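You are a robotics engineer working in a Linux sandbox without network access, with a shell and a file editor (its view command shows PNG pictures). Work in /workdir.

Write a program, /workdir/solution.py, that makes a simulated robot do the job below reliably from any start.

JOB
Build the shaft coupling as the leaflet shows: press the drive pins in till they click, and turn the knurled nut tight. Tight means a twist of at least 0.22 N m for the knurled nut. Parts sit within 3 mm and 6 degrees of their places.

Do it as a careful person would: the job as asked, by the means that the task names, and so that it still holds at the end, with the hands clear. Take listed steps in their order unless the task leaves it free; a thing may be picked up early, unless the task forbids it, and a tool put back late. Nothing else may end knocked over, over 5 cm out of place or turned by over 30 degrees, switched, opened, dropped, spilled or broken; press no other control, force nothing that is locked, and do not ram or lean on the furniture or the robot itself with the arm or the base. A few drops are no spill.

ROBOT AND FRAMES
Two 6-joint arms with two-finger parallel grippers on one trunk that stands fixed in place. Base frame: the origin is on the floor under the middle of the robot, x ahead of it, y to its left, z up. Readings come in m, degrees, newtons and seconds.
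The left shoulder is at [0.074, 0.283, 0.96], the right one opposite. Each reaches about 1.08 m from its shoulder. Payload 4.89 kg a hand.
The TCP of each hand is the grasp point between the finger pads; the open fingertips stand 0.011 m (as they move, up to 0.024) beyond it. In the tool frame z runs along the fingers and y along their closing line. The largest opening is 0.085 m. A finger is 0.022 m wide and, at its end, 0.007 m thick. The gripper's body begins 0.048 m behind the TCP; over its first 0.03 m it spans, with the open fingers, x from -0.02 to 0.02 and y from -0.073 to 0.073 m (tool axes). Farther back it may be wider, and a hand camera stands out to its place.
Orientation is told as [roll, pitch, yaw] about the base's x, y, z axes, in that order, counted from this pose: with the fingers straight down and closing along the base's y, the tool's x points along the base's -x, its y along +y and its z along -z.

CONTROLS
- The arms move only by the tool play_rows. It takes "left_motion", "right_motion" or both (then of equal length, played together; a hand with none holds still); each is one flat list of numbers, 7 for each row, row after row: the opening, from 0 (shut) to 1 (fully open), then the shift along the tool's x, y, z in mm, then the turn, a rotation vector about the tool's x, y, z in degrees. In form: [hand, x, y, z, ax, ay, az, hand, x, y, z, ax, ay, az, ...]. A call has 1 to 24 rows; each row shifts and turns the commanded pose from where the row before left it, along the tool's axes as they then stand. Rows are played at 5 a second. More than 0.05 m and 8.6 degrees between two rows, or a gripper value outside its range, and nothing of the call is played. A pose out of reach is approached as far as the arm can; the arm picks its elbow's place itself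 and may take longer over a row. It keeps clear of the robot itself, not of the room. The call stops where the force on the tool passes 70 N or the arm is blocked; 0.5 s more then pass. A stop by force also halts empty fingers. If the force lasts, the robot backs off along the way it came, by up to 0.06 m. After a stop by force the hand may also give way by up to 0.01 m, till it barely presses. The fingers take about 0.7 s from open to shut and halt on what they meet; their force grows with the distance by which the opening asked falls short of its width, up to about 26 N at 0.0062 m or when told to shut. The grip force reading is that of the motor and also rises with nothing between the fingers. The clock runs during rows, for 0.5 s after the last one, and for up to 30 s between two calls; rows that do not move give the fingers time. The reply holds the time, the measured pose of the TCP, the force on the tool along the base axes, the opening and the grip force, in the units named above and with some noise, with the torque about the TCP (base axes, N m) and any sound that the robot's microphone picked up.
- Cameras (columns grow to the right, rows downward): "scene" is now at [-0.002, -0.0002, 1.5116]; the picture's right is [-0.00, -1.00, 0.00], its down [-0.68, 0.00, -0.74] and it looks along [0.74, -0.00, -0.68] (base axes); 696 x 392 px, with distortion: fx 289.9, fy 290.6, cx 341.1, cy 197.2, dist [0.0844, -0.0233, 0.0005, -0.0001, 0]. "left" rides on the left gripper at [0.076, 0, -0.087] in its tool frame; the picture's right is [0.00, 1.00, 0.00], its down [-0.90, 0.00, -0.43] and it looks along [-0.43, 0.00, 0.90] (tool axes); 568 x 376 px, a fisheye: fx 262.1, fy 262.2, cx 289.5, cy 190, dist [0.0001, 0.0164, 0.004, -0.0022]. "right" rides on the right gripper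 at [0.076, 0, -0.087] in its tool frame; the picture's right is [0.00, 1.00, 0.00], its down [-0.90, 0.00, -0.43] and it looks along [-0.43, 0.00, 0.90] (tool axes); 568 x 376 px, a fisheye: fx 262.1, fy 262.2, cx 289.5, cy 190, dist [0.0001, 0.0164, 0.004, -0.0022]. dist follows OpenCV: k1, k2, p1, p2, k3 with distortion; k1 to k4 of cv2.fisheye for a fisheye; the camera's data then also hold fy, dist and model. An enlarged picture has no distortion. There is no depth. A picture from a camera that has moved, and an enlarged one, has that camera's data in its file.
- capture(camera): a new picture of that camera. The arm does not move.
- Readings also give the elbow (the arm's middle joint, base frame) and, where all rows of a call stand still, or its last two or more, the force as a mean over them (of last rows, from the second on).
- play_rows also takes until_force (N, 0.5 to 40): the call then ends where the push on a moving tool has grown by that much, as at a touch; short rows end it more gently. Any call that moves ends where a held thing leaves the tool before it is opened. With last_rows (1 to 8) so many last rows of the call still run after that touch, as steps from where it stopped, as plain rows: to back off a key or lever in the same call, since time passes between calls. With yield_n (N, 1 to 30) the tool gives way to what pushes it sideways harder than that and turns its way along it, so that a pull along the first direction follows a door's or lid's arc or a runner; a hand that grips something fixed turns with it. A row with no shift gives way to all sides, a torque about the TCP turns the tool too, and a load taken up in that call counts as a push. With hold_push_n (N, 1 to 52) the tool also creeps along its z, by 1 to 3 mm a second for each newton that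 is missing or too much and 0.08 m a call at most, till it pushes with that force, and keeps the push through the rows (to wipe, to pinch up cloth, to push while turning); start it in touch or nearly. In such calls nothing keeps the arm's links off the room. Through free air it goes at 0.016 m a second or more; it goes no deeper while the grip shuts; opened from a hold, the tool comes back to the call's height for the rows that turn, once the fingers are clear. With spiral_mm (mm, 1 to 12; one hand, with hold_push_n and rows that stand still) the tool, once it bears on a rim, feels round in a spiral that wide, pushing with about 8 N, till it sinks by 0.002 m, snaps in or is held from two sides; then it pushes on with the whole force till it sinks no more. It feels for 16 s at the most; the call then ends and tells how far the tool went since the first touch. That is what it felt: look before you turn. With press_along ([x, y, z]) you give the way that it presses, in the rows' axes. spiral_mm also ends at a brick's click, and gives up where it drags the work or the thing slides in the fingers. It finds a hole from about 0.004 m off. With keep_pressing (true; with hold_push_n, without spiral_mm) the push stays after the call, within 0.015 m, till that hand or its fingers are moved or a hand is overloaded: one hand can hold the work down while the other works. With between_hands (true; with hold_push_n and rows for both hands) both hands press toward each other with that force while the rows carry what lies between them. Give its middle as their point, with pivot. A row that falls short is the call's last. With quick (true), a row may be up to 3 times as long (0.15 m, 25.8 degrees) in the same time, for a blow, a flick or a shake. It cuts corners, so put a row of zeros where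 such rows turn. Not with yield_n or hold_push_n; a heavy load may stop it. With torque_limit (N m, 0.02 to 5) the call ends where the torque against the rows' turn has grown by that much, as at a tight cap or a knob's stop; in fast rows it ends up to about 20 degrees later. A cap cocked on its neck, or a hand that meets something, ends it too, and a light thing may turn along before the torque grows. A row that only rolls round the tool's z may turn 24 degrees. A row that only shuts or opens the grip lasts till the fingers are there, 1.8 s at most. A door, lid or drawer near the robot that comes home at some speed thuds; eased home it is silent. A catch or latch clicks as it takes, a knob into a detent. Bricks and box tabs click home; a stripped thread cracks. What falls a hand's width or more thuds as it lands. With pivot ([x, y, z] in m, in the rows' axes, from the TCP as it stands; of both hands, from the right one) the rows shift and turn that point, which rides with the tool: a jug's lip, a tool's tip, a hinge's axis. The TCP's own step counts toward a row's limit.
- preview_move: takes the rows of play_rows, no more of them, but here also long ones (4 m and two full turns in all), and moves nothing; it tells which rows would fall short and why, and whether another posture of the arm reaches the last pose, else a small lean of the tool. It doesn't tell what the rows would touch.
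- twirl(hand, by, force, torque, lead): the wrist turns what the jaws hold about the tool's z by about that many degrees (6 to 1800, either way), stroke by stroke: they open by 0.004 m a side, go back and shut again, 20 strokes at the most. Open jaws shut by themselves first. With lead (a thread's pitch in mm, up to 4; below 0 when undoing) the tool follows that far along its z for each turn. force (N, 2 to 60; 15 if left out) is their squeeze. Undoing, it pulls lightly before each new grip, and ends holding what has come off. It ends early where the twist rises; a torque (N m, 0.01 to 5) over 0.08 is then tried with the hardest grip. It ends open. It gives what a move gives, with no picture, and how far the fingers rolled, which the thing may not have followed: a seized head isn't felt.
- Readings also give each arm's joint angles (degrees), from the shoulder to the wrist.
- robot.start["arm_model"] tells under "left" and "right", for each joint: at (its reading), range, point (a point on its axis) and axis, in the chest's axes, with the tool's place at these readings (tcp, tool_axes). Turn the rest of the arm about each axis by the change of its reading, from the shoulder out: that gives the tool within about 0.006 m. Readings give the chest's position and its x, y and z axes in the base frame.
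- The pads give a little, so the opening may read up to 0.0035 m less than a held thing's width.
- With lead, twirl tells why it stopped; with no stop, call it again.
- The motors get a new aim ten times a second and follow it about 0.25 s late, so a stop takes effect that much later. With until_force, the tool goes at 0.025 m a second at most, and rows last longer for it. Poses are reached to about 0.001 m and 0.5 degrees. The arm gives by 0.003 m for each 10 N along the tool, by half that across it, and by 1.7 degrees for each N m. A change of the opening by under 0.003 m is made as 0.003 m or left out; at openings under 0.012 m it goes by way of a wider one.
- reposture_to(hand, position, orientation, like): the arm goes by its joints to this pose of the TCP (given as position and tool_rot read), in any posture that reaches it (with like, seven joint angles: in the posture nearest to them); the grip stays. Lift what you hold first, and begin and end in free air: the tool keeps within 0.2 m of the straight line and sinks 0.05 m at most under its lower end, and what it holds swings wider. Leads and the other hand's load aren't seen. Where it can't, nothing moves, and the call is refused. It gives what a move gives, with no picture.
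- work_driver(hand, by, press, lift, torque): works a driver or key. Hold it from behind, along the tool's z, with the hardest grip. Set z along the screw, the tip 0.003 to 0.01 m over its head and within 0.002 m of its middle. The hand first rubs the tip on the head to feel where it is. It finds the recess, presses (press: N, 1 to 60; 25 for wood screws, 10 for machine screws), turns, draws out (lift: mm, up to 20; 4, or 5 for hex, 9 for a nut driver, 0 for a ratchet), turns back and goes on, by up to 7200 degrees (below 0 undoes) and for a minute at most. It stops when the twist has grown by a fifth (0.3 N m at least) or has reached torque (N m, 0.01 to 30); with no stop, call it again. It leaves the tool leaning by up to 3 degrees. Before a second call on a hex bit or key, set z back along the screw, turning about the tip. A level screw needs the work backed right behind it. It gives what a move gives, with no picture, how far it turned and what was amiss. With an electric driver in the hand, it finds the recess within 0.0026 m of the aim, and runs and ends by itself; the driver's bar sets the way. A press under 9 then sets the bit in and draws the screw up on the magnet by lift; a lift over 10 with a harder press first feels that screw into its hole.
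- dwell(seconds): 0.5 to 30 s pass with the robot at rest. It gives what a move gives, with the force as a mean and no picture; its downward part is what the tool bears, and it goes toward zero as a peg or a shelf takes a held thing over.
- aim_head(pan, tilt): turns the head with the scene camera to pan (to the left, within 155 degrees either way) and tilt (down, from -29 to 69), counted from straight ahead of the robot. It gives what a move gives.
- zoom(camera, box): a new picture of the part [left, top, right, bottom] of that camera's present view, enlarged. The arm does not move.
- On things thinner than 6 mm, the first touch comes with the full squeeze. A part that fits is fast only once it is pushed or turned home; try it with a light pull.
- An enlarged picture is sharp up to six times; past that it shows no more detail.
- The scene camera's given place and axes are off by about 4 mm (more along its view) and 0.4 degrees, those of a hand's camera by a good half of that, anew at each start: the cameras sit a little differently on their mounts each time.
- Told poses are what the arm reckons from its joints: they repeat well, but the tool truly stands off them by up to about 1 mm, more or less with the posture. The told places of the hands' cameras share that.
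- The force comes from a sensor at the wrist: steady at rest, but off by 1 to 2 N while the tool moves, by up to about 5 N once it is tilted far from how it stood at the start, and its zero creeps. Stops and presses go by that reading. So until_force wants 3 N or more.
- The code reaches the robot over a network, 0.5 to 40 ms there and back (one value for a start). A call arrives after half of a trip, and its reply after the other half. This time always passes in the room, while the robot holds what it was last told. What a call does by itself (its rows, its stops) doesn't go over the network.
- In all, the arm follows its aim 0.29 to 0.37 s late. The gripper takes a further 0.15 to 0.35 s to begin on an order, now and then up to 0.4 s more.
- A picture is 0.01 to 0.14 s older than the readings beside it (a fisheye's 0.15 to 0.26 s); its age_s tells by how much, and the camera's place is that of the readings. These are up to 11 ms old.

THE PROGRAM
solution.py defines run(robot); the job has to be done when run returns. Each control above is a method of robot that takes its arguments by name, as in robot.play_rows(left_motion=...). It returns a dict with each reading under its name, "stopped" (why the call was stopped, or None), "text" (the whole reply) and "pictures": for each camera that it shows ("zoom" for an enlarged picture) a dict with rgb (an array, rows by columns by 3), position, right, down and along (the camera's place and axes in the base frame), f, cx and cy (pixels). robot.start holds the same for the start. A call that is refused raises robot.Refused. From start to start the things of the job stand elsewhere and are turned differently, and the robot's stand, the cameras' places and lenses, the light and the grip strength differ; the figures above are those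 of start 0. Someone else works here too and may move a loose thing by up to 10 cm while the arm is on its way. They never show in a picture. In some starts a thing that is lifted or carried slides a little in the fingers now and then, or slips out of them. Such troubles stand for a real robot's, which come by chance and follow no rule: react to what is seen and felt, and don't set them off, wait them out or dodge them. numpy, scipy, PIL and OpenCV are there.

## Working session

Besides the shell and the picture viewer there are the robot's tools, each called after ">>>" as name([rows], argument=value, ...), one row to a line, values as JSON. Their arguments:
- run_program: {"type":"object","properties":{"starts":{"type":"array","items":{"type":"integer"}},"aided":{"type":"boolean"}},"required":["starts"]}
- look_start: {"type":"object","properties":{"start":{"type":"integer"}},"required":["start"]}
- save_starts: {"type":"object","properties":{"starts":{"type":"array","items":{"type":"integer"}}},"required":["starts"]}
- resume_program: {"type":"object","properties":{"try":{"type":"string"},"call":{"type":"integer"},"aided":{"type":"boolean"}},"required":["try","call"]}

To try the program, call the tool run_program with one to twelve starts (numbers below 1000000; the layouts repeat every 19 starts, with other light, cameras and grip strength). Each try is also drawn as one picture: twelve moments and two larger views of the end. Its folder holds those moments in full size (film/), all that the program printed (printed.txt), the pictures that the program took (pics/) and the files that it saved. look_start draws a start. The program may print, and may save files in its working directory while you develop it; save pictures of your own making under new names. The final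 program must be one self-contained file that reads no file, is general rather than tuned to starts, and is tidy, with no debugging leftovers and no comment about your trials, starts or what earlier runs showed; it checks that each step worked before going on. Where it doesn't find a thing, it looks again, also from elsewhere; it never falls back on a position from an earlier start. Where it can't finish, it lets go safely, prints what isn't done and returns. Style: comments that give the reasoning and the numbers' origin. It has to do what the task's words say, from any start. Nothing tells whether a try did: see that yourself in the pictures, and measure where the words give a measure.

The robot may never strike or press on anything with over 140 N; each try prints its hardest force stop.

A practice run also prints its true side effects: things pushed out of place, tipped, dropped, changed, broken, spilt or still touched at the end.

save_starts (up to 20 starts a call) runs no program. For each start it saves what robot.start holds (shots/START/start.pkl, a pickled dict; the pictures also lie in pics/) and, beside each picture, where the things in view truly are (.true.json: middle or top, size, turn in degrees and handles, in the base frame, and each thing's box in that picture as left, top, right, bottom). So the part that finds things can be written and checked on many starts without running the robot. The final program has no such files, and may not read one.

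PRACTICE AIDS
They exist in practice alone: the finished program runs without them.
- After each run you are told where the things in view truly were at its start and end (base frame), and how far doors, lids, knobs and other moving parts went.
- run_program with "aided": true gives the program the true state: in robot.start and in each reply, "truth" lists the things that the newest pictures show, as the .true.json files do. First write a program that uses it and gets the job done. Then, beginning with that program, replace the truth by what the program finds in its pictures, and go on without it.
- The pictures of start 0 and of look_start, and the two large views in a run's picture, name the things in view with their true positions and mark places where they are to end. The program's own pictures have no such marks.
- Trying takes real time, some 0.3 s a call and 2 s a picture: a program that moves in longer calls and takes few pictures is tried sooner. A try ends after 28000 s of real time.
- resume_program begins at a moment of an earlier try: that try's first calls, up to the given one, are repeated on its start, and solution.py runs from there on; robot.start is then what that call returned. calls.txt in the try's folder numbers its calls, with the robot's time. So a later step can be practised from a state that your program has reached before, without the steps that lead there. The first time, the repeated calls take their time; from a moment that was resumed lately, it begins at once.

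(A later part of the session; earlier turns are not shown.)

```bash
cd /workdir && sed -n 293,306p src/f_job.py; cat src/e_planner.py src/d_robot.py
```

```text
            doubts += [part for part in bench.loose if part.kind == kind]
            bench.loose = [part for part in bench.loose if part.kind != kind]
        close = [(thing.middle, 0.125, spin) for spin in (0, 110, -110) for thing in doubts]
        wide = [(np.array([x, y, bench.height]), 0.2, 0) for y in np.linspace(-0.52, 0.52, 5) for x in (0.68, 0.95)]
        for point, distance, spin in close + wide:
            arm = min(self.arms, key=lambda arm: gap(arm.kinematics.root, point) + 0.1 * arm.parked)
            T = self.planner.viewpoint(arm, point, distance, spin)
            if T is None or self.planner.route(arm, T) is None:
                continue
            self.travel(arm, T)
            view = arm.look(around(point, 0.08 if distance < 0.2 else 0.15, 0.02, 0.02))
            bench.survey(view)
            if gap(point, bench.base.foot) < 0.01 and self.measure_coupling(view):
                for seat in bench.seats(kind):


# ---------------------------------------------------------------- planning

Step = namedtuple("Step", "width floor squeeze seat entry short")
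# For each part, in mm. width: where it is gripped. floor: the height on it that the fingertips stay
# above (clear of the bench, of a pin's collar, of the pins that come up through the hub).
# squeeze: the opening asked; all but the soft bush, which must stay round, get the full grip.
# seat: where its foot ends, over the base's face. entry: how far above that it first meets a close
# fit. short: how far above its seat it may be let go, to slide the rest.
STEPS = {kind: Step(*np.array(numbers) * MM) for kind, numbers in {
    "drive pin": (12, 18, 0, -12, 12, 0),
    "rubber bush": (22, 4, 19.8, 4, 24, 12),
    "spacer ring": (38, 2, 0, 0, 52, 32),
    "hub flange": (48, 20, 0, 10, 16, 4),
    "collared bush": (40, 27, 0, 16, 36, 12),
    "thick washer": (36, 2, 0, 54, 21, 8),
    "knurled nut": (33.4, 4, 0, 63.5, 12, 0)}.items()}
RELEASE_PLAY = 5 * MM  # by how much the fingers open to let go
# Tilts of the tool against the part's axis, about the closing line; below 0 the camera is on top.
# Far parts need them for reach, lying parts to be stood up.
TILTS = (0, -10, 10, -20, 20, -30, 30, -40, -50, -60, -70, -80, 60, 70, 80, -95, 95, -110, 110, -125, 125)
Plan = namedtuple("Plan", "cost arm part tilt T width places")


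def is_lying(part):
    return abs(part.axis[2]) < 0.7


def is_askew(part):
    """A cramped part that does not stand upright is first set down in the open, gripped anyhow."""
    return part.cramped and part.axis[2] < 0.95 and not len(part.shape.holes)


def holds(part, tilt):
    """[(tool pose, width)] for gripping a part at that tilt. A tilted pad (22 mm wide) meets the
    part near its lower corner; on a lying part that must stay off the bench."""
    if is_askew(part):
        return [rough_hold(part, tilt, heading(azimuth(part.axis) + yaw), aside * MM)
                for yaw in range(0, 360, 15) for aside in (0, -6, 6) if abs(tilt) < 45]
    step, sin, cos = STEPS[part.kind], abs(np.sin(np.radians(tilt))), abs(np.cos(np.radians(tilt)))
    width, height = step.width, step.floor + 11 * MM * sin
    if abs(tilt) > 90 and part.kind == "collared bush":  # from its foot's side it is taken by the body
        width, height = 28 * MM, (28 - 11 * sin) * MM
    elif abs(tilt) > 90:  # from the foot's side the pad passes over a pin's collar
        height += 13 * MM * cos / sin
    past_axis, spins = max(5, (11 + min(6, 0.4 * abs(tilt))) * cos) * MM, range(0, 360, 15)
    if is_lying(part):  # the closing line is level
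        past_axis, spins = min(past_axis, width / 2 - 1.5 * MM), [180 * (tilt < 0)]
    tips = np.array([np.sign(tilt) * (past_axis - 11 * MM * cos), 0, height])
    R = rot(Y * -tilt) @ FINGERS_DOWN
    grip = pose(tips - R[:, 2] * tip_reach(width), R)
    return [(part.T @ pose(R=rot(Z * spin)) @ grip, width) for spin in spins]


def rough_hold(part, tilt, closing, aside):
    """A grip from above across the part's outline, with the pads' lower corner a little under its
    middle, and the pads so far aside of it."""
    across = rot(closing * tilt) @ np.cross(closing, -Z)
    R = np.array([across, closing, np.cross(across, closing)]).T
    outline = (np.vstack(part.hulls()) - part.middle) @ R
    span = outline[np.abs(outline[:, 0] - aside) < 15 * MM, 1]
    depth = 0.45 * (part.middle[2] - part.lowest()) - 11 * MM * abs(across[2])
    tips = part.middle + closing * (span.max() + span.min()) / 2 + aside * np.cross(closing, -Z) - depth * Z
    return pose(tips - R[:, 2] * tip_reach(np.ptp(span)), R), np.ptp(span)


def play(part):
    """By how much the fingers stand wider than a part that they come down on."""
    return RELEASE_PLAY if part.cramped else 12 * MM


class Planner:
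    """Chooses grips, places and ways that the arms reach and that keep clear of everything."""

    def __init__(self, bench, arms):
        self.bench, self.arms = bench, arms

    def crowding(self, arm, T, opening, things, least=1.2 * MM, load=None, margin=1.0):
        """The cost of a tool pose: 0 with room to spare, infinite where it is out of reach or too
        close. The wrist's housings are balls of 60 mm radius."""
        solved = arm.kinematics.solve(T, margin)
        if not solved:
            return np.inf
        fine, coarse = HandModel.points(opening)
        fine = fine if load is None else np.vstack([fine, load.skin()])
        cost = 0.0
        for points, need in ((solved[1], 0.08), (apply(T, fine), least), (apply(T, coarse), max(least, min(least + 4 * MM, 7 * MM)))):
            ample = need + 10 * MM
            gaps = np.r_[points[:, 2].min() - self.bench.height, distances(points, things, ample)]
            if gaps.min() < need:
                return np.inf
            cost += ((np.maximum(ample - gaps, 0) / (ample - need)) ** 2).sum()
        return cost

    def hover(self, arm, T, things):
        """A pose over T, 5 cm up if that will do, at which the hand may open wide and look; or None."""
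        for rise in (0.05, 0.075, 0.1, 0.035):
            if self.crowding(arm, shifted(T, rise * Z), FULL_OPENING, things, 8 * MM, margin=0.6) < np.inf:
                return shifted(T, rise * Z)
        return None

    @staticmethod
    def detour(arm, T):
        """A small cost for turning the wrist far from where it is or near to its stop, and for
        stretching the elbow."""
        _, _, elbow, _, _, last = arm.kinematics.solve(T)[0]
        return abs(last - arm.joints[-1]) / 400 + max(abs(last) - 130, 0) / 100 + max(40 - elbow, 0) / 15

    def best_pick(self, arm, part, tilt):
        """(cost, tool pose, width) for gripping a loose part at that tilt."""
        things, options = self.bench.things(but=[part]), []
        least = (-0.5 if part.cramped else 1.2) * MM  # to free a cramped part, the fingers may graze what is by it
        for T, width in holds(part, tilt):
            if (cost := self.crowding(arm, T, width + play(part), things, least)) < np.inf:
                if is_askew(part):  # a narrow, centred grip holds best
                    cost += (0.2 * width + 0.3 * abs(apply(inverse(T), part.middle)[0])) / MM
                options.append((cost + self.detour(arm, T), T, width))
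        for cost, T, width in sorted(options, key=lambda option: option[0]):
            if self.crowding(arm, shifted(T, 0.02 * Z), width + play(part), things, least) < np.inf:
                if self.hover(arm, T, things) is not None:
                    return cost, T, width
        return np.inf, None, 0.0

    def approach(self, place):
        """How far over its place a part is brought in: 15 mm over the top of what it goes on to."""
        if place not in self.bench.seats(place.kind):
            return 0.03
        on_shaft = gap(place.foot, self.bench.base.foot) < HOLE_CIRCLE / 2
        step = STEPS[place.kind]
        return 15 * MM + (SHAPES["base"].top - step.seat if on_shaft else step.entry)

    def best_place(self, arm, held, width, places, but=()):
        """(cost, place, tool pose there, how far short of it to let go) for a part in the tool frame."""
        step, things = STEPS[held.kind], self.bench.things(but)
        options = []
        for place in places:
            seat = place in self.bench.seats(held.kind)
            if clearance(place.skin(), [part for part in self.bench.loose if part.perched and part not in but]) < 0:
                continue
            # The wrist turns the nut about the tool's own axis, so it has to be held on that.
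            if seat and held.kind == "knurled nut" and (gap(held.foot, Z) > 1.8 * MM or held.axis[2] > -0.998):
                continue
            if is_lying(place) and abs(held.axis[1]) < 0.1:  # the closing line is to be level
                spins = [side - azimuth(held.T[1, :3]) for side in (-90, 90)]
            else:
                spins = range(0, 360, 60 if seat and len(held.shape.holes) else 15)
            for spin in spins:
                T = place.T @ pose(R=rot(Z * spin)) @ inverse(held.T)
                if arm.kinematics.solve(shifted(T, self.approach(place) * Z)) and arm.kinematics.solve(T):
                    shorts = np.arange(0, step.short * seat + MM, 4 * MM)
                    cost, short = min((self.crowding(arm, shifted(T, short * Z), width + RELEASE_PLAY, things)
                                       + short / 0.004, short) for short in shorts)
                    if cost < np.inf:  # the shaft should not stand between the camera and the part
                        eye = apply(T, HAND_CAMERA[:3, 3]) + self.approach(place) * Z
                        hidden = self.bench.base.hides(place.skin()[::3] + self.approach(place) * Z, eye).mean()
                        options.append((cost + self.detour(arm, T) + 6 * hidden, place, T, short))
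        for cost, place, T, short in sorted(options, key=lambda option: option[0]):
            over = shifted(T, self.approach(place) * Z)
            if self.crowding(arm, over, width, things, 6 * MM, held) < np.inf:
                if self.hover(arm, T, things + [place]) is not None:
                    return cost, place, T, short
        return np.inf, None, None, 0

    def plan(self, part, places, arms=None, tilts=TILTS):
        """The cheapest way to take the part to one of the places in one grip, or None."""
        best = None
        for tilt, arm in itertools.product(tilts, arms or self.arms):
            price = abs(tilt) / 12 + 0.6 * arm.parked
            if best and price >= best.cost:
                continue
            cost, T, width = self.best_pick(arm, part, tilt)
            if T is not None:
                cost += price + self.best_place(arm, part.moved(inverse(T)), width, places, [part])[0]
                if cost < (best.cost if best else np.inf):
                    best = Plan(cost, arm, part, tilt, T, width, places)
        return best

    def choose(self, kind):
        """The next move for a part of that kind, or None. One that lies on the work goes first, then
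        the one that needs the most tilt, while it has the choice of seats; one that no grip gets to a
        seat is first set down nearer."""
        parts, seats = [part for part in self.bench.loose if part.kind == kind], self.bench.seats(kind)

        def tilt_needed(part):
            return next((abs(tilt) for tilt in TILTS for arm in self.arms
                         if self.best_pick(arm, part, tilt)[1] is not None), None)

        for cramped in (False, True):
            for part in parts:
                part.cramped = part.perched or cramped
            tilts = {part: tilt for part in parts if (tilt := tilt_needed(part)) is not None}
            for part in sorted(tilts, key=lambda part: (not part.perched, -tilts[part], -part.middle[1])):
                for places in [seats] * (not is_askew(part)) + self.spots(part):
                    if plan := self.plan(part, places):
                        return plan
        return None

    def touch(self, arm, points):
        """The best tool pose that has the shut fingertips on one of the points, or None. Of tilted
        fingertips it is the lower edge that touches."""
        options = []
        for point, tilt, spin in itertools.product(points, (0, 10, 20), range(0, 360, 30)):
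            R = rot(tilt * heading(azimuth(arm.kinematics.root - point) + 90)) @ rot(Z * spin) @ FINGERS_DOWN
            edge = np.sign(np.round(R[2, :2], 2)) * [-11 * MM, -7 * MM]
            T = pose(point - R @ [*edge, tip_reach(0)], R)
            cost = self.crowding(arm, shifted(T, 6 * MM * Z), 0, self.bench.things(), 2 * MM)
            if cost < np.inf and arm.kinematics.solve(T):
                options.append((cost + tilt + self.detour(arm, T), T))
        options.sort(key=lambda option: option[0])
        return next((T for _, T in options if arm.kinematics.solve(shifted(T, 0.06 * Z), 0.6)), None)

    def spots(self, part):
        """Free places on the bench from which the part can go on, upright ones first: close to the
        arm that is nearer to the base, and, if it is laid down, with its top toward that arm."""
        bench = self.bench
        root = min((arm.kinematics.root for arm in self.arms), key=lambda root: gap(root, bench.base.foot))
        grid = np.array([(x, y, bench.height) for x in np.arange(0.55, 0.9, 0.015) for y in np.arange(-0.5, 0.5, 0.015)])
        room = np.min([thing.distance(grid + 3 * MM * Z) for thing in bench.things(but=[part])], 0) - part.shape.radius
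        face = bench.face()
        inside = (np.abs((grid - face.middle) @ face.T[:3, :2]) < face.half[:2] - 0.025 - part.shape.radius).all(1)
        reach = np.linalg.norm((grid - root)[:, :2], axis=1)
        worth = np.minimum(room, 0.06) - 0.05 * np.linalg.norm(grid - part.middle, axis=1) - 0.1 * np.maximum(reach - 0.75, 0)
        worth[~inside | (room < 0.025) | (reach > 0.86) | (np.linalg.norm(grid - part.middle, axis=1) < 0.03)] = -np.inf
        points = []
        while len(points) < 4 and worth.max() > -np.inf:
            points.append(grid[worth.argmax()])
            worth[np.linalg.norm(grid - points[-1], axis=1) < 0.1] = -np.inf
        return [[bench.resting(part.kind, lean, azimuth(root - point) + yaw, point) for yaw in yaws]
                for lean, yaws in zip(LEANS[part.kind], ([0], [0, -60, 60])) for point in points]

    def viewpoint(self, arm, point, distance, spin):
        """A tool pose from which the hand's camera sees the point, or None. At spin 0 the camera is
        on the robot's side of the hand."""
        toward = azimuth(arm.kinematics.root - point)
        for tilt in range(0, 60, 10):
            R = tool_axes(tilt * heading(toward + 90), spin + toward - 180)
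            T = pose(point - distance * R[:, 2], R)
            if self.crowding(arm, T, FULL_OPENING, self.bench.things(), 0.02) < np.inf:
                return T
        return None

    def route(self, arm, goal, room=0.02):
        """Poses from where the tool is to the goal, by way of a corner at either end: as low as is
        clear, so that a part that slips does not fall far, and drawn back toward the shoulder or
        aside where reach or the leaflet call for it. None if there is no such way."""
        ends, things = (arm.T, goal), self.bench.things()
        low = min(end[2, 3] for end in ends)

        def corner(k, rise, aside):
            outward = rot(Z * azimuth(ends[k][:3, 3] - arm.kinematics.root))
            return shifted(ends[k], Z * max(low + rise - ends[k][2, 3], 0) + outward @ [*aside, 0])

        def is_clear(T):
            # Next to its ends, which were checked before, a way may have less room.
            away = min(np.linalg.norm(T[:3, 3] - end[:3, 3]) for end in ends)
            least = min(room, 0.15 * room + 0.25 * away)
            return away < 3 * MM or self.crowding(arm, T, arm.opening, things, least, arm.held, margin=0.5) < np.inf

        @functools.cache
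        def leg(a, b):
            poses = arm.way(corner(*a), corner(*b))
            return poses if all(map(is_clear, poses)) else []

        asides = (0, 0), (-0.04, 0), (-0.08, 0), (-0.04, 0.06), (-0.04, -0.06), (-0.2, 0)
        choices = itertools.product((0, 0.03, 0.06, 0.1, 0.16), asides, asides)
        for rise, first, last in sorted(choices, key=lambda c: c[0] + 2 * (np.hypot(*c[1]) + np.hypot(*c[2]))):
            stops = (0, 0, (0, 0)), (0, rise, first), (1, rise, last), (1, 0, (0, 0))
            if leg(*stops[:2]) and leg(*stops[2:]) and leg(*stops[1:3]):
                return [T for pair in zip(stops, stops[1:]) for T in leg(*pair)]
        return self.route(arm, goal, 6 * MM) if room > 6 * MM else None


# ---------------------------------------------------------------- the robot

# A hand's camera in its tool frame, from the manual: columns are right, down and along.
HAND_CAMERA = pose([0.076, 0, -0.087], np.array([[0, -0.9026, -0.4305], [1, 0, 0], [0, -0.4305, 0.9026]]))


def picture_box(camera, T, points):
    """The box round the points in a camera's own, distorted picture; T is the camera's pose."""
    local = (points - T[:3, 3]) @ T[:3, :3]
    off = np.arctan2(np.hypot(local[:, 0], local[:, 1]), local[:, 2])
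    k = camera["dist"]
    if camera["model"] == "fisheye":
        r = off * (1 + sum(k[i] * off ** (2 * i + 2) for i in range(4)))
    else:
        r = np.tan(np.minimum(off, 1.0))
        r = r * (1 + k[0] * r ** 2 + k[1] * r ** 4)
    pixels = unit(local[:, :2]) * r[:, None] * camera["f"] + [camera["cx"], camera["cy"]]
    size = np.array(camera["rgb"].shape[1::-1])
    low = np.clip(pixels.min(0) - 1, 0, size - 24)
    high = np.clip(pixels.max(0) + 1, low + 24, size)
    return [int(v) for v in (*low, *high)]


def tilt_and_spin(R):
    """A tool orientation as (rotation vector that tilts it off the plumb, yaw before that)."""
    tilt = swing(-Z, R[:, 2])
    return rotvec(tilt), azimuth(-(tilt.T @ R)[:, 0])


def tool_axes(tilt, spin):
    return rot(tilt) @ rot(Z * spin) @ FINGERS_DOWN


class Arm:
    """One arm: its readings, its rows and its camera."""

    def __init__(self, cell, hand):
        self.cell, self.hand = cell, hand
        self.kinematics = Kinematics(cell.robot.start, hand)
        self.lens = cell.robot.start["pictures"][hand]
        self.mount = np.eye(4)
        self.asked = self.opening  # the opening last ordered
        self.held, self.width = None, 0.0  # the part in the fingers, in the tool frame, and its width there
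        self.parked = False

    @property
    def T(self):
        turn = Rotation.from_euler("xyz", self.cell.reading[self.hand + "_tool_rot"], degrees=True)
        return pose(self.cell.reading[self.hand + "_position"], turn.as_matrix() @ FINGERS_DOWN)

    @property
    def opening(self):
        return self.cell.reading[self.hand + "_gripper_width"]

    @property
    def joints(self):
        return self.cell.reading[self.hand + "_joint angles"]

    @property
    def force(self):
        return np.array(self.cell.reading[self.hand + "_force"])

    def play(self, rows, **options):
        """Plays rows of (shift, turn), 24 to a call; returns why it stopped, if it did."""
        grip = float(np.clip(self.asked / FULL_OPENING, 0, 1))
        for k in range(0, len(rows), 24):
            flat = [float(v) for row in rows[k:k + 24] for v in (grip, *row)]
            stopped = self.cell.call("play_rows", **{self.hand + "_motion": flat}, **options)["stopped"]
            if stopped:
                return stopped
        return None

    def move(self, *goals, step=0.04, rest=2, **options):
        """Goes straight from pose to pose, then rests so that readings and pictures are settled."""
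        T, rows = self.T, []
        for goal in goals:
            turn, shift, R = rotvec(T[:3, :3].T @ goal[:3, :3]), goal[:3, 3] - T[:3, 3], T[:3, :3]
            n = int(np.ceil(max(np.linalg.norm(shift) / step, np.linalg.norm(turn) / 8.0) - 1e-6))
            for _ in range(n):
                rows.append((*(shift @ R / n / MM), *(turn / n)))
                R = R @ rot(turn / n)
            T = goal
        return self.play(rows + [np.zeros(6)] * rest, **options)

    def settle(self, goal, within):
        """The joints stick a little, so a pose is corrected once or twice by what it reads."""
        for _ in range(2):
            miss = inverse(self.T) @ goal
            if np.linalg.norm(miss[:3, 3]) < within and np.linalg.norm(rotvec(miss[:3, :3])) < 0.6:
                break
            self.move(goal, step=0.01, rest=1)

    def grip(self, opening):
        """Orders the opening and waits until the fingers stand still. The order is not repeated
        while they move: a small change is made as 3 mm, so they would overshoot."""
        self.asked, ordered = opening, False
        for _ in range(4):
            before = self.opening
            if abs(before - opening) < 0.6 * MM:
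                break
            if not ordered:
                ordered = not self.play([np.zeros(6)])
                continue
            self.cell.call("dwell", seconds=0.5)
            if abs(self.opening - before) < 0.7 * MM:
                break

    def grip_force(self):
        """The mean of three readings: one alone scatters by a third of a newton."""
        return np.mean([self.cell.call("dwell", seconds=0.5)[self.hand + "_gripper_force"] for _ in range(3)])

    def look(self, points):
        """An enlarged picture from the hand's camera that takes in the points."""
        T = self.T
        box = picture_box(self.lens, T @ HAND_CAMERA, points)
        picture = self.cell.call("zoom", camera=self.hand, box=box)["pictures"]["zoom"]
        boxes = [Box(T @ box.T, box.half + 0.6 * MM) for box in hand_boxes(self.opening)]
        # The parts' profiles are good to about 0.2 mm; finer pixels would only make the fits brittle.
        f = np.linalg.norm(points.mean(0) - picture["position"]) / (0.2 * MM)
        view = View(shrunk(picture, f), self.mount, boxes[:12])
        view.picture = picture  # DEV
        view.tool = T  # DEV
        return view

    def way(self, start, goal):
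        """Poses from start to goal. The tool spins the way round that its last joint allows."""
        ends = []
        for T in (start, goal):
            tilt, spin = tilt_and_spin(T[:3, :3])
            solved = self.kinematics.solve(T, margin=0)
            q = solved[0] if solved else self.joints
            roughly = self.kinematics.side * (q[-1] - q[0])
            ends.append(np.r_[T[:3, 3], tilt, roughly + wrap(spin - roughly)])
        change = ends[1] - ends[0]
        n = int(max(np.linalg.norm(change[:3]) / 0.025, np.linalg.norm(change[3:]) / 7.0)) + 1
        return [pose(v[:3], tool_axes(v[3:6], v[6])) for v in np.linspace(*ends, n + 1)[1:]]
```

```bash
cd /workdir && cat src/c_bench.py
```

```text
# ---------------------------------------------------------------- the bench

USUAL_BENCH = 0.74  # a work bench's usual height; only a first guess, the hands' cameras measure it
MAT = 4 * MM  # the thickness of the mat under the base
RACK = 20 * MM  # the height of the red rack
WITHIN_REACH = Box(pose([0.7, 0, USUAL_BENCH]), [0.45, 0.9, 0])  # shoulders at x = 0.07, arms 1.08 m long
NEEDED = {"drive pin": 6, "rubber bush": 6, "spacer ring": 1, "hub flange": 1, "collared bush": 1,
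          "thick washer": 1, "knurled nut": 1}  # in the leaflet's order
# Hues as (log red/green, log blue/green) less those of the bench top, which cancels the light's
# and the camera's cast; and the parts that come in each, largest first.
HUES = {"bench": (0, 0), "grey": (0.15, 0.13), "brass": (0.46, -0.53), "rubber": (0.88, -0.66), "red": (1.2, 0.08)}
KINDS = {"rubber": ("rubber bush",), "brass": ("collared bush", "spacer ring"),
         "grey": ("hub flange", "knurled nut", "thick washer", "drive pin")}
HUE_OF = {kind: hue for hue, kinds in KINDS.items() for kind in kinds}
# The angles off upright at which a part can rest. A pin or a collared bush lies on its collar and
# one end; the plain rings are the same either way up.
LEANS = {"drive pin": (0, 95.1), "collared bush": (0, 78.5, 180), "hub flange": (0,),
         "rubber bush": (0, 90), "spacer ring": (0, 90), "thick washer": (0, 90), "knurled nut": (0, 90)}
SLANTS = {"drive pin": (30, 60, 125), "collared bush": (30, 55, 110, 150)}  # propped up; for the rest 20 and 45


def plumb_box(outline, low, high):
    """The smallest upright box round a level outline."""
    (x, y), size, angle = cv2.minAreaRect(np.float32(outline / MM))
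    return Box(pose([x * MM, y * MM, (low + high) / 2], rot(Z * angle)), [*np.array(size) * MM / 2, (high - low) / 2])


def straight_edge(pixels):
    """The line, in homogeneous form, on which most of a row of pixels lie."""
    points = np.c_[pixels, np.ones(len(pixels))]
    some = points[::len(points) // 16 + 1]
    lines = np.array([np.cross(a, b) for a, b in itertools.combinations(some, 2)])
    lines /= np.linalg.norm(lines[:, :2], axis=1, keepdims=True)
    return lines[np.minimum(np.abs(lines @ points.T), 3).sum(1).argmin()]


class Colours:
    """A picture's hue masks and its brightness, both judged against the bench top. plain masks a
    surface whose colour is the top's plus the offset."""

    def __init__(self, view, plain, offset=0.0):
        log = np.log(cv2.GaussianBlur(view.rgb, (0, 0), 1.0) + 6)
        colour = np.dstack([log[..., 0] - log[..., 1], log[..., 2] - log[..., 1], log[..., 1]])
        colour -= np.median(colour[plain][::7], axis=0) - offset
        nearest = np.argmin([(colour[..., 0] - r) ** 2 + (colour[..., 1] - b) ** 2 for r, b in HUES.values()], 0)
        self.hue = {name: nearest == k for k, name in enumerate(HUES)}
        # Where a warm hue meets the green top, they blend into a grey fringe.
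        self.hue["grey"] &= ~morph(nearest > 1, cv2.MORPH_DILATE, 7)
        self.colour, self.brightness = colour, colour[..., 2]


class Bench:
    """What is known of the bench: its furniture, the coupling so far, and the loose parts."""

    def __init__(self, view):
        self.height = USUAL_BENCH
        self.fitted, self.loose, self.strange = [], [], []
        self.map_furniture(view)
        guesses = [Part("base", pose(self.mat.middle + Z * (MAT / 2 - SHAPES["base"].foot), rot(Z * yaw)))
                   for yaw in range(0, 60, 10)]
        _, shift, base = max(((*view.search([guess], 0.035), guess) for guess in guesses), key=lambda found: found[0])
        base = base.moved(pose(shift))
        self.base = base.moved(view.refine([base], (5, 5, 0, 0, 0, 5)))
        if view.score([self.base]) < 0.3:
            raise Unfinished("the base flange is not to be seen")
        spots = {1: [np.zeros(3)], 6: [HOLE_CIRCLE * heading(60 * k) for k in range(6)]}
        self.free_seats = [Part(kind, self.base.T @ pose(spot + STEPS[kind].seat * Z))
                           for kind, count in NEEDED.items() for spot in spots[count]]

    def map_furniture(self, view):
        """Outlines the top, the mat, the rack and the leaflet in a picture of the whole bench."""
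        colours = Colours(view, view.cover([Box(pose([0.8, 0, self.height]), [0.2, 0.5, 0])]))
        top = hull(largest_patch(morph(colours.hue["bench"], cv2.MORPH_OPEN, 15)))
        self.top = plumb_box(view.on_plane(top, self.height)[:, :2], self.height - 0.03, self.height)
        on_top = view.cover([self.face()])

        def footprint(mask, height):
            # A block's footprint lies under its picture both at its foot's level and at its top's.
            patch = largest_patch(morph(morph(mask & on_top, cv2.MORPH_CLOSE, 25), cv2.MORPH_OPEN, 51))
            if not len(patch):
                raise Unfinished("the bench does not look as the leaflet's job needs it")
            low, high = (hull(view.on_plane(hull(patch), self.height + h) / MM) for h in (0, height))
            return plumb_box(cv2.intersectConvexConvex(low, high)[1][:, 0] * MM, self.height, self.height + height)

        self.mat = footprint(colours.hue["grey"] & (colours.brightness < -0.4), MAT)
        self.mat_colour = np.median(colours.colour[view.cover([self.mat]) & (colours.brightness < -0.4)], axis=0)
        self.rack = footprint(colours.hue["red"], RACK)
        self.leaflet = self.find_leaflet(view, colours)

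    def find_leaflet(self, view, colours):
        """The bright card stands on its lower edge; its upper edge, as long, gives its lean."""
        above = view.cover([Box(shifted(self.top.T, 0.2 * Z), self.top.half * [1, 0.9, 12])])
        white = colours.brightness > np.percentile(colours.brightness[above], 97) - 0.15
        patch = largest_patch(morph(white & above, cv2.MORPH_CLOSE, 9))
        sides = []
        for k, way in ((1, -1), (0, 1), (1, 1), (0, -1)):  # lower, left, upper and right side
            ordered = patch[np.argsort(way * patch[:, k])]
            sides.append(straight_edge(ordered[np.unique(ordered[:, 1 - k], return_index=True)[1]]))
        corners = np.cross(sides, np.roll(sides, 1, 0))
        corners = corners[:, :2] / corners[:, 2:]
        feet = view.on_plane(corners[:2], self.height)
        along = unit(feet[1] - feet[0])
        ways = np.array([np.cross(along, Z), Z])
        up = least_squares(lambda v: (view.project(feet + v @ ways) - corners[:1:-1]).ravel(), [0.1, 0.3]).x @ ways
        R = np.array([np.cross(along, unit(up)), along, unit(up)]).T
        half = [5 * MM, gap(*feet) / 2 + 3 * MM, np.linalg.norm(up) / 2 + 3 * MM]
        return Box(pose(feet.mean(0) + up / 2 + R[:, 0] * 4 * MM, R), half)

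    def face(self):
        """The top's face, short of its rim."""
        return Box(shifted(self.top.T, Z * self.top.half[2]), self.top.half * [1, 1, 0] - [0.02, 0.02, 0])

    def coupling(self):
        return [self.base, *self.fitted]

    def move_coupling(self, T):
        for part in self.coupling() + self.free_seats:
            part.T = T @ part.T

    def seats(self, kind):
        """The places on the coupling that are free for a part of that kind."""
        return [seat for seat in self.free_seats if seat.kind == kind]

    def fit_in(self, part, seat):
        self.free_seats.remove(seat)
        self.fitted.append(part)

    def things(self, but=()):
        """All that stands on the bench."""
        everything = [self.mat, self.rack, self.leaflet, *self.coupling(), *self.loose, *self.strange]
        return [thing for thing in everything if thing not in but]

    def level(self, point):
        """The height on which a part would rest there."""
        for block in (self.rack, self.mat):
            if block.distance(np.array([*point[:2], block.middle[2]])) <= 0:
                return block.middle[2] + block.half[2]
        return self.height

    def resting(self, kind, lean, yaw, point):
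        """A part at rest with its middle over the point."""
        part = Part(kind, pose(R=rot(Z * yaw) @ rot(Y * lean)))
        return part.moved(pose([*(point - part.middle)[:2], self.level(point) - part.lowest()]))

    def survey(self, view):
        """Brings the loose parts up to date with all that the view shows."""
        region = view.cover([self.face()]) & view.cover([WITHIN_REACH])
        region &= ~view.cover([*view.hiders, self.leaflet], 4 * MM)
        bare = region & ~view.cover([self.rack, *self.coupling(), *self.loose], 2 * MM)
        top, mat = bare & ~view.cover([self.mat]), bare & view.cover([self.mat])
        if bare.sum() < 2000:
            return
        colours = Colours(view, top) if top.sum() > 0.25 * mat.sum() else Colours(view, mat, self.mat_colour)
        # Grey on the dark mat counts only where it is brighter than the mat, or darker than a shadow.
        contrast = colours.brightness - (np.median(colours.brightness[mat]) if mat.sum() > 500 else self.mat_colour[2])
        colours.hue["grey"] &= ~view.cover([self.mat], 4 * MM) | (contrast > 0.3) | (contrast < -0.45)
        doubtful = []
        for part in list(self.loose):
            if not part.perched and view.shows(part.skin(), self.things(but=[part, self.mat])).mean() > 0.7:
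                self.loose.remove(part)
                merit, again = self.fit(view, colours, [part] if self.seats(part.kind) else [], 9 * MM)
                self.loose += [again] if merit > 0.95 else []
                doubtful += [again] if 0.6 < merit <= 0.95 else []
        self.strange = [thing for thing in self.strange if not view.shows(thing.middle[None], border=30)[0]]
        for hue, kinds in KINDS.items():
            known = self.fitted + self.loose + [self.base] * (hue == "grey")
            mask = colours.hue[hue] & region & ~view.cover(known, 3.5 * MM)
            self.discover(view, colours, [kind for kind in kinds if self.seats(kind)], mask)
        self.loose += [part for part in doubtful if clearance(part.skin(), self.loose) > 0]

    def discover(self, view, colours, kinds, mask):
        """Explains patch after patch of the mask by one of the kinds; the rest are strange things."""
        scale = view.pixel_size(view.on_plane(np.array(mask.shape[::-1]) / 2, self.height))
        mask = morph(morph(mask, cv2.MORPH_OPEN, 2.5 * MM / scale), cv2.MORPH_CLOSE, 6 * MM / scale)
        while len(patch := largest_patch(mask)):
            spot = view.on_plane(patch.mean(0), self.height)
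            area, width = len(patch) * view.pixel_size(spot) ** 2, np.ptp(patch, axis=0).max() * view.pixel_size(spot)
            if area < 110 * MM ** 2:  # a third of a pin
                return
            best, found = 0.75, None
            for toppled, kind in itertools.product((False, True), kinds):
                # A patch holds a fifth of a part at the least, and a few of them at the most.
                size = 2 * SHAPES[kind].radius * max(SHAPES[kind].top, SHAPES[kind].radius)
                if 0.2 < area / size < 6 and not (toppled and best > 1.2):
                    guesses = [self.resting(kind, lean, yaw, spot) for lean in LEANS[kind] if (lean > 0) == toppled
                               for yaw in self.yaws(kind, lean)]
                    guesses = [g.moved(pose(view.on_plane(patch.mean(0), g.middle[2]) - g.middle)) for g in guesses]
                    merit, part = self.fit(view, colours, guesses, width / 2, patch)
                    merit -= 0.2 * (toppled and kind != "drive pin")  # only pins topple easily
                    if merit > best:
                        best, found = merit, part
            if found:
                self.loose.append(found)
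                mask &= ~view.cover([found], 3.5 * MM)
                continue
            mask[patch[:, 1], patch[:, 0]] = False
            box = plumb_box(view.on_plane(hull(patch), self.height + 5 * MM)[:, :2], self.height, self.height + 0.02)
            # It is neither a fringe, nor furniture, nor on the coupling, where a hunt sees better.
            if box.half.min() > 4 * MM and box.radius < 0.1 and gap(box.middle, self.base.foot) > self.base.shape.radius:
                self.strange.append(box)

    @staticmethod
    def yaws(kind, lean):
        if kind == "hub flange" and not lean:
            return range(0, 60, 10)
        if lean == 90:  # either end of a ring may count as its top; the nearer one is easier to reach
            return range(90, 270, 15)
        return range(0, 360 if lean % 180 else 1, 15)

    def fit(self, view, colours, guesses, span, patch=None):
        """(merit, part) for the guess that fits best within span, or (0, None). The merit adds the
        agreement of the edges to how well the part and the patch of its hue cover each other."""
        best, found = 0, None
        if not guesses:
            return best, found
        kind, near = guesses[0].kind, guesses[0].middle
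        others = [thing for thing in self.things(but=[self.mat]) if gap(thing.middle, near) < thing.radius + 0.1]
        hue = colours.hue[HUE_OF[kind]]
        tint = np.float32(hue)
        searched = sorted(((*view.search([g], span, others, tint=tint), g) for g in guesses), key=lambda s: -s[0])
        for _, shift, part in searched[:3]:
            part = part.moved(pose(shift))
            # If the search ended on another level, the part stands elsewhere on the line of sight.
            height = part.middle[2] + self.level(part.middle) - part.lowest()
            part = part.moved(pose(view.on_plane(view.project(part.middle), height) - part.middle))
            turn = 8 if abs(part.axis[2]) < 0.9 or len(part.shape.holes) else 0
            part = part.moved(view.refine([part], (4, 4, 0, 0, 0, turn), others))
            covered = view.cover([part])
            if not covered.any() or clearance(part.skin(), [t for t in others if isinstance(t, Part)]) < -3 * MM:
                continue
            edges, fill = view.score([part], others), hue[covered].mean()
            # Of the grey parts only the washer is black, though it may catch the light.
            black = np.median(colours.brightness[covered]) < -0.75
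            if HUE_OF[kind] == "grey" and black != (kind == "thick washer"):
                edges -= 0.35 if black else 0.17
            share = 1 if patch is None else covered[patch[:, 1], patch[:, 0]].mean()
            if DEBUG: print("   ", part.kind, part.middle.round(3), part.axis.round(2), "edges %.2f fill %.2f share %.2f" % (edges, fill, share))  # DEV
            if edges > 0.2 and share > 0.2 and edges + fill * share > best:
                best, found = edges + fill * share, part
        return best, found

    def hunt(self, view, kind, point, span):
        """Looks near the point for a part in any pose: one that has fallen on or against something."""
        heights = {self.level(point)}
        if gap(point, self.base.foot) < span + self.base.shape.radius:
            # The base's face, and from the first bush on the level of the bushes' tops and the hub's face.
            heights |= {self.base.foot[2], self.base.foot[2] + 0.024 * (len(self.fitted) > 6)}
        rest, guesses = view.without(self.coupling() + self.loose), []
        for lean, height in itertools.product(LEANS[kind] + SLANTS.get(kind, (20, 45)), heights):
            parts = [self.resting(kind, lean, yaw, point) for yaw in self.yaws(kind, lean)]
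            parts = [part.moved(pose(Z * (height - part.lowest()))) for part in parts]
            searched = sorted(((*rest.search([part], span), part) for part in parts), key=lambda s: -s[0])
            guesses += [(part.moved(pose(shift)), 0.06 * (lean not in LEANS[kind])) for _, shift, part in searched[:4]]
        for seat in self.seats(kind):  # it may also hang on its way on to a seat
            if gap(seat.foot, point) < span:
                guesses += [(seat.moved(pose(Z * height * MM)), 0) for height in (5, 10, 16, 22)]
        self.perch(view, guesses)

    def perch(self, view, guesses):
        """Fits each (part, handicap) in all six freedoms, and takes the best for a perched part."""
        things, rest = self.things(but=[self.mat, *self.strange]), view.without(self.coupling() + self.loose)
        best, found = 0.33, None
        for part, handicap in guesses:
            for span in (5 * MM, 2 * MM):
                part = part.moved(pose(rest.search([part], span, things)[1]))
                part = part.moved(view.refine([part], (3, 3, 3, 8, 8, 8), things))
            # Edges that known parts explain count half, and a part that is mostly hidden proves little.
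            score = (view.score([part], things) + rest.score([part], things)) / 2
            score = score * min(1, view.shows(part.skin(), things).mean() / 0.7) - handicap
            # Nothing sinks deeper into another thing than a pin's collar does into a hole.
            if score > best and clearance(part.skin(), things) > -4.5 * MM and part.lowest() > self.height - 3 * MM:
                best, found = score, part
        if DEBUG and found: print("   hunt", found.kind, "%.2f" % best, found.middle.round(3), found.axis.round(2))  # DEV
        if found:
            self.strange = [thing for thing in self.strange if clearance(found.skin(), [thing]) > 5 * MM]
            R = rot(Z * azimuth(found.axis)) @ rot(Y * np.degrees(np.arccos(np.clip(found.axis[2], -1, 1))))
            self.loose.append(Part(found.kind, found.T if len(found.shape.holes) else pose(found.foot, R), perched=True))
DEBUG = False  # DEV
```

```bash
cd /workdir && cat src/a_geometry.py
```

```text
import copy
import functools
import itertools
from collections import namedtuple

import cv2
import numpy as np
from scipy.optimize import least_squares
from scipy.spatial.transform import Rotation

MM = 1e-3
X, Y, Z = np.eye(3)
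HANDS = ("left", "right")
FINGERS_DOWN = np.diag([-1.0, 1.0, -1.0])  # the tool's axes at roll = pitch = yaw = 0


class Unfinished(Exception):
    """The job cannot go on; the text says why."""


# ---------------------------------------------------------------- poses


def unit(v):
    return v / np.maximum(np.linalg.norm(v, axis=-1, keepdims=True), 1e-12)


def heading(degrees):
    return np.array([np.cos(np.radians(degrees)), np.sin(np.radians(degrees)), 0.0])


def azimuth(v):
    return np.degrees(np.arctan2(v[1], v[0]))


def wrap(degrees, period=360.0):
    return (degrees + period / 2) % period - period / 2


def rot(vector):
    """Rotation matrix of a rotation vector in degrees."""
    return cv2.Rodrigues(np.radians(np.asarray(vector, float)))[0]


def rotvec(R):
    return Rotation.from_matrix(R).as_rotvec(degrees=True)


def swing(a, b):
    """The shortest rotation from direction a to direction b."""
    axis = np.cross(a, b)
    return rot(unit(axis) * np.degrees(np.arctan2(np.linalg.norm(axis), a @ b)))


def pose(p=(0, 0, 0), R=np.eye(3)):
    T = np.eye(4)
    T[:3, :3], T[:3, 3] = R, p
    return T


def inverse(T):
    return pose(-T[:3, :3].T @ T[:3, 3], T[:3, :3].T)


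def apply(T, points):
    return points @ T[:3, :3].T + T[:3, 3]


def shifted(T, by):
    return pose(T[:3, 3] + by, T[:3, :3])


def turned(T, R, about):
    return pose(about + R @ (T[:3, 3] - about), R @ T[:3, :3])


def gap(a, b):
    """Level distance between two points."""
    return float(np.hypot(a[0] - b[0], a[1] - b[1]))


# ---------------------------------------------------------------- solids


class Box:
    def __init__(self, T, half):
        self.T, self.half = T, np.asarray(half, float)
        self.middle, self.radius = T[:3, 3], float(np.linalg.norm(self.half))

    @classmethod
    def between(cls, low, high):
        low, high = np.array(low) * MM, np.array(high) * MM
        return cls(pose((low + high) / 2), np.abs(high - low) / 2)

    def moved(self, T):
        return Box(T @ self.T, self.half)

    def distance(self, points):
        d = np.abs((points - self.middle) @ self.T[:3, :3]) - self.half
        return np.linalg.norm(np.maximum(d, 0), axis=-1) + np.minimum(d.max(-1), 0)

    def hides(self, points, eye):
        start = (points - self.middle) @ self.T[:3, :3]
        way = (eye - points) @ self.T[:3, :3] + 1e-12
        a, b = (-self.half - start) / way, (self.half - start) / way
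        enter, leave = np.minimum(a, b).max(1), np.maximum(a, b).min(1)
        return (enter < leave) & (leave > 0) & (enter < 1)

    def hulls(self, grow=0.0):
        return [apply(self.T, np.array(list(itertools.product((-1, 1), repeat=3))) * (self.half + grow))]

    def skin(self, spacing):
        grid = np.stack(np.meshgrid(*[np.linspace(-h, h, int(2 * h / spacing) + 2) for h in self.half]), -1)
        grid = grid.reshape(-1, 3)
        return apply(self.T, grid[(np.abs(grid) > self.half - 1e-9).any(1)])


def circle(radius, z, n, x=0.0, y=0.0):
    """Points on a level circle, and its tangents there."""
    a = np.linspace(0, 2 * np.pi, n, endpoint=False)
    return (np.c_[x + radius * np.cos(a), y + radius * np.sin(a), np.full(n, z)],
            np.c_[-np.sin(a), np.cos(a), np.zeros(n)])


HOLE_CIRCLE = 44 * MM  # radius on which the base's and the hub's six holes lie


class Shape:
    """A turned part. Each profile lists (height, radius) in mm from the foot up: the outside,
    the bore, and the mouths of the six holes."""

    def __init__(self, outer, bore=(), holes=()):
        self.outer, self.bore, self.holes = (np.reshape(p, (-1, 2)) * MM for p in (outer, bore, holes))
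        self.foot, self.top = self.outer[0, 0], self.outer[-1, 0]
        self.radius = self.outer[:, 1].max()
        self.walls = [(z0, z1, r0) for (z0, r0), (z1, r1) in zip(self.outer, self.outer[1:]) if r0 == r1]
        # For distances the part is a stack of drums that take in the chamfers at their ends.
        self.drums = [(max(self.foot, z0 - c0), min(self.top, z1 + c1), r) for z0, z1, r in self.walls
                      for c0, c1 in [(self._chamfer(z0, r, -1), self._chamfer(z1, r, 1))]]
        # Every corner of a profile is a circular edge between two faces.
        lines = [(np.zeros(3), self.outer, 1), (np.zeros(3), self.bore, -1)]
        lines += [(HOLE_CIRCLE * heading(60 * k), self.holes, -1) for k in range(6)]
        edges = []
        for centre, profile, way in lines:
            steps = unit(np.diff(profile, axis=0))
            faces = [(-1, 0) if profile is not self.holes else (0, way), *(way * np.c_[-steps[:, 1], steps[:, 0]]), (1, 0)]
            for k, (z, r) in enumerate(profile):
                outward, tangents = circle(1, 0, int(np.clip(r / (0.18 * MM), 28, 100)))
                edges.append((centre + r * outward + z * Z, tangents,
                              np.stack([up * Z + out * outward for up, out in faces[k:k + 2]], 1)))
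        self.points, self.tangents, self.faces = (np.concatenate(e) for e in zip(*edges))
        self.skin = np.vstack([circle(r, z, int(8 + r / MM))[0] for z0, z1, r in self.drums
                               for z in np.linspace(z0, z1, int((z1 - z0) / (8 * MM)) + 2)])

    def _chamfer(self, z, r, way):
        k = int(np.flatnonzero((self.outer[:, 0] == z) & (self.outer[:, 1] == r))[0]) + way
        return abs(self.outer[k, 0] - z) if 0 <= k < len(self.outer) else 0.0

    def contains(self, points):
        """Which points lie in the material, by more than a hair."""
        hair = 0.04 * MM
        r, z = np.hypot(points[..., 0], points[..., 1]), points[..., 2]
        heights = self.outer[:, 0] + 1e-9 * np.arange(len(self.outer))
        limit = np.minimum(*(np.interp(z + d, heights, self.outer[:, 1], 0, 0) for d in (-hair, hair)))
        inside = r < limit - hair
        if len(self.bore):
            inside &= r > np.interp(z, *self.bore.T) + hair
        if len(self.holes):
            a = np.radians(wrap(np.degrees(np.arctan2(points[..., 1], points[..., 0])), 60))
            inside &= np.hypot(r * np.cos(a) - HOLE_CIRCLE, r * np.sin(a)) > np.interp(z, *self.holes.T) + hair
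        return inside

    def edges(self, eye):
        """Points and tangents of all circular edges and of the walls' outlines as seen from eye,
        and which of them are contours: there the surface turns out of sight."""
        points, tangents = [self.points], [self.tangents]
        for z0, z1, r in self.walls:
            if np.hypot(*eye[:2]) > r:
                # Seen nearly end on, a wall's outline is short in the picture and counts for little.
                z = np.linspace(z0, z1, 2 + int((z1 - z0) / MM * np.hypot(*unit(eye)[:2])))
                for side in (-1, 1):
                    a = azimuth(eye) + side * np.degrees(np.arccos(r / np.hypot(*eye[:2])))
                    points.append(r * heading(a) + z[:, None] * Z)
                    tangents.append(np.tile(Z, (len(z), 1)))
        contour = np.ones(sum(map(len, points)), bool)
        contour[:len(self.points)] = (self.faces * (eye - self.points)[:, None]).sum(2).prod(1) < 0
        return np.vstack(points), np.vstack(tangents), contour


def ring(radius, height, chamfer, bore, lead):
    return Shape([(0, radius - chamfer), (chamfer, radius), (height - chamfer, radius), (height, radius - chamfer)],
                 [(0, bore + lead), (lead, bore), (height - lead, bore), (height, bore + lead)])


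# The parts' profiles, measured in enlarged pictures of the hand cameras. The base's heights
# count from the face of its flange.
SHAPES = {
    "base": Shape([(-18, 61), (-17, 62), (-1, 62), (0, 61), (0, 10), (50, 10), (52, 8), (52, 6), (71.5, 6),
                   (72.5, 5), (75, 5)], holes=[(-0.8, 5.3), (0, 6.1)]),
    "drive pin": Shape([(0, 4), (1, 5), (12, 5), (12, 7.6), (12.4, 8), (15.6, 8), (16, 7.6), (16, 6), (38, 6),
                        (40, 4)]),
    "rubber bush": ring(11, 22, 1.5, 6.3, 1),
    "spacer ring": ring(19, 10, 0.6, 10.3, 1),
    "hub flange": Shape([(0, 61.4), (0.6, 62), (11.4, 62), (12, 61.4), (12, 25), (13, 24), (35, 24), (36, 23)],
                        [(0, 15.8), (1.5, 14.3), (35.2, 14.3), (36, 15.1)], [(11.4, 11.5), (12, 12.1)]),
    "collared bush": Shape([(0, 13), (1, 14), (30, 14), (30, 19.4), (30.6, 20), (37.4, 20), (38, 19.4)],
                           [(0, 11.5), (1.2, 10.3), (37.4, 10.3), (38, 10.9)]),
    "thick washer": ring(18, 9, 0.6, 6.4, 1),
    "knurled nut": ring(16.7, 16, 1.1, 6.2, 0.6),
}


class Part:
    """A turned part at a pose whose z runs from its foot to its top. A perched part rests on or
    against something else, not flat on the bench; a cramped one has no room for the usual grip."""

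    def __init__(self, kind, T, perched=False):
        self.kind, self.shape, self.T = kind, SHAPES[kind], T
        self.perched = self.cramped = perched
        self.radius = float(np.hypot(self.shape.radius, (self.shape.top - self.shape.foot) / 2))

    @property
    def foot(self):
        return self.T[:3, 3]

    @property
    def axis(self):
        return self.T[:3, 2]

    @property
    def middle(self):
        return self.foot + self.axis * (self.shape.foot + self.shape.top) / 2

    def moved(self, T):
        return Part(self.kind, T @ self.T, self.perched)

    def skin(self):
        return apply(self.T, self.shape.skin)

    def lowest(self):
        return self.foot[2] + min(z * self.axis[2] - r * np.hypot(*self.axis[:2]) for z, r in self.shape.outer)

    def hulls(self, grow=0.0):
        return [apply(self.T, np.vstack([circle(r + grow, z, 24)[0] for z in (z0 - grow, z1 + grow)]))
                for z0, z1, r in self.shape.drums]

    def distance(self, points):
        local = (points - self.foot) @ self.T[:3, :3]
        r, z = np.hypot(local[..., 0], local[..., 1]), local[..., 2]
        best = np.inf
        for z0, z1, radius in self.shape.drums:
            a, b = r - radius, np.maximum(z0 - z, z - z1)
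            best = np.minimum(best, np.hypot(np.maximum(a, 0), np.maximum(b, 0)) + np.minimum(np.maximum(a, b), 0))
        return best

    def hides(self, points, eye):
        """Walks each line of sight through the part's bounding sphere, finely at first."""
        way = unit(eye - points)
        along = ((self.middle - points) * way).sum(1)
        reach2 = self.radius ** 2 - ((self.middle - points) ** 2).sum(1) + along ** 2
        reach = np.sqrt(np.maximum(reach2, 0))
        near = (reach2 > 0) & (along + reach > 0)
        t0, t1 = np.maximum(along - reach, 0)[near, None], (along + reach)[near, None]
        t = t0 + (t1 - t0) * np.linspace(0.03, 1, 36) ** 2
        walk = points[near, None] + way[near, None] * t[..., None]
        hidden = np.zeros(len(points), bool)
        hidden[near] = self.shape.contains((walk - self.foot) @ self.T[:3, :3]).any(1)
        return hidden


def distances(points, things, most):
    """The least distance from the points to each of the things, up to most."""
    low, high = points.min(0), points.max(0)
    return [min(most, thing.distance(points).min())
            if np.linalg.norm(thing.middle - np.clip(thing.middle, low, high)) < thing.radius + most else most
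            for thing in things]


def clearance(points, things, most=0.05):
    return min([most, *distances(points, things, most)])


# ---------------------------------------------------------------- the hand

FULL_OPENING = 0.085


def tip_reach(opening):
    """How far the fingertips stand beyond the TCP: they swing on links of 57.5 mm, which gives
    the 11 mm (open) to 24 mm that the manual names."""
    return np.sqrt(0.0575 ** 2 - (opening / 2 - 0.0057) ** 2) - 0.033


def hand_boxes(opening):
    """The gripper in its tool frame (mm; from the manual, and from side views of the hand)."""
    w, tip = opening / 2 / MM, tip_reach(opening) / MM

    def link(y0, z0, y1, z1, half_width):
        R = rot(X * -np.degrees(np.arctan2(y1 - y0, z1 - z0)))
        return Box(pose(np.array([0, y0 + y1, z0 + z1]) / 2 * MM, R),
                   np.array([half_width, 6, np.hypot(y1 - y0, z1 - z0) / 2]) * MM)

    finger = [Box.between((-11, w, tip - 37.5), (11, w + 7, tip)),  # pad
              Box.between((-7.5, w + 7, tip - 40), (7.5, w + 13.5, tip - 6)),  # its backing
              Box.between((-13.5, w + 1, tip - 57), (13.5, w + 31, tip - 39)),  # knuckle
              link(13, -82, w + 6, tip - 52, 19.5), link(61, -84, w + 25, tip - 51, 13.5)]
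    body = [Box.between((-18, -25, -70), (18, 25, -48)), Box.between((-18, -62, -100), (18, 62, -66)),
            Box.between((-52, -16, -120), (-30, 16, -82)),  # plug housing
            Box(pose(np.array([82, 0, -98]) * MM, rot(Y * -25.5)), np.array([17, 17, 17]) * MM),  # camera
            Box.between((35, -6, -120), (72, 6, -98))]  # its bracket
    return finger + [box.moved(pose(R=rot(Z * 180))) for box in finger] + body


OPEN_HAND = hand_boxes(FULL_OPENING)


class HandModel:
    """Point clouds of the gripper's surface, kept by opening to the millimetre."""

    clouds = {}

    @classmethod
    def points(cls, opening):
        key = round(opening / MM)
        if key not in cls.clouds:
            boxes = hand_boxes(key * MM)
            fine = [box.skin(6 * MM) for k, box in enumerate(boxes) if k in (0, 1, 5, 6)]
            coarse = [box.skin(13 * MM) for k, box in enumerate(boxes) if k not in (0, 1, 5, 6)]
            barrel = [circle(38 * MM, z * MM, 16)[0] for z in range(-98, -243, -16)]
            cls.clouds[key] = np.vstack(fine), np.vstack(coarse + barrel)
        return cls.clouds[key]


class Kinematics:
    """Closed-form joints of one arm, in the posture in which the arms stand: elbow up, wrist
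    behind the hand. The lengths come from the robot's own arm model."""

    def __init__(self, start, hand):
        model = start["arm_model"][hand]
        point, axis = np.array(model["point"]), np.array(model["axis"])
        self.root = point[0] + start["chest position"]
        self.side = -np.sign(axis[0][2])  # the two arms mirror each other
        self.limits = np.array(model["range"])[[0, 1, 3, 4, 5, 6]]
        across = axis[1]
        self.upper = np.linalg.norm(np.cross(point[3] - point[1], across))
        self.fore = np.linalg.norm(np.cross(point[4] - point[3], across))
        self.offset = (point[5] - point[0]) @ across
        self.elbow_offset = (point[4] - point[0]) @ across
        self.wrist = abs((point[6] - point[5]) @ axis[5])
        self.hand = abs((np.array(model["tcp"]) - point[5]) @ axis[6])

    def solve(self, T, margin=1.0):
        """(joint angles, centres of the wrist's and forearm's housings), or None. With margin 1
        the elbow stays bent by 16 degrees and every joint 8 degrees off its stops."""
        z = T[:3, 2]
        wrist = T[:3, 3] - self.hand * z
        d = wrist - self.root
        if np.hypot(d[0], d[1]) < 0.25:
            return None
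        plane = azimuth(d) - np.degrees(np.arcsin(self.offset / np.hypot(d[0], d[1])))
        out, across = heading(plane), heading(plane + 90)
        if abs(z @ across) > 0.9:  # too near the wrist's singular posture
            return None
        link = unit(np.cross(z, across))
        r, h = (d - self.wrist * link) @ out, (d - self.wrist * link)[2]
        cos_elbow = (r * r + h * h - self.upper ** 2 - self.fore ** 2) / (2 * self.upper * self.fore)
        if cos_elbow > np.cos(np.radians(16 * margin)):
            return None
        elbow = np.arccos(max(cos_elbow, -1))
        shoulder = np.arctan2(r, h) - np.arctan2(self.fore * np.sin(elbow), self.upper + self.fore * cos_elbow)
        q = np.degrees([-self.side * np.radians(plane), shoulder, elbow,
                        shoulder + elbow + np.arctan2(link[2], link @ out),
                        np.pi / 2 + self.side * np.arcsin(z @ across),
                        self.side * np.arctan2(np.cross(link, T[:3, 0]) @ z, -link @ T[:3, 0])])
        if (q < self.limits[:, 0] + 8 * margin).any() or (q > self.limits[:, 1] - 8 * margin).any():
            return None
        first = wrist - self.wrist * link
        beside = first + (self.elbow_offset - self.offset) * across
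        if q[4] > 100:  # the wrist folds the hand back beside its own housing, of some 65 mm radius
            housing = apply(inverse(T), np.linspace(first, beside + 0.06 * unit(beside - first), 8))
            if clearance(housing, OPEN_HAND, 0.1) < 0.095:
                return None
        bend = self.root + self.elbow_offset * across + self.upper * (np.sin(shoulder) * out + np.cos(shoulder) * Z)
        return q, np.vstack([wrist, first, (first + beside) / 2, np.linspace(beside, bend, 5)])
```

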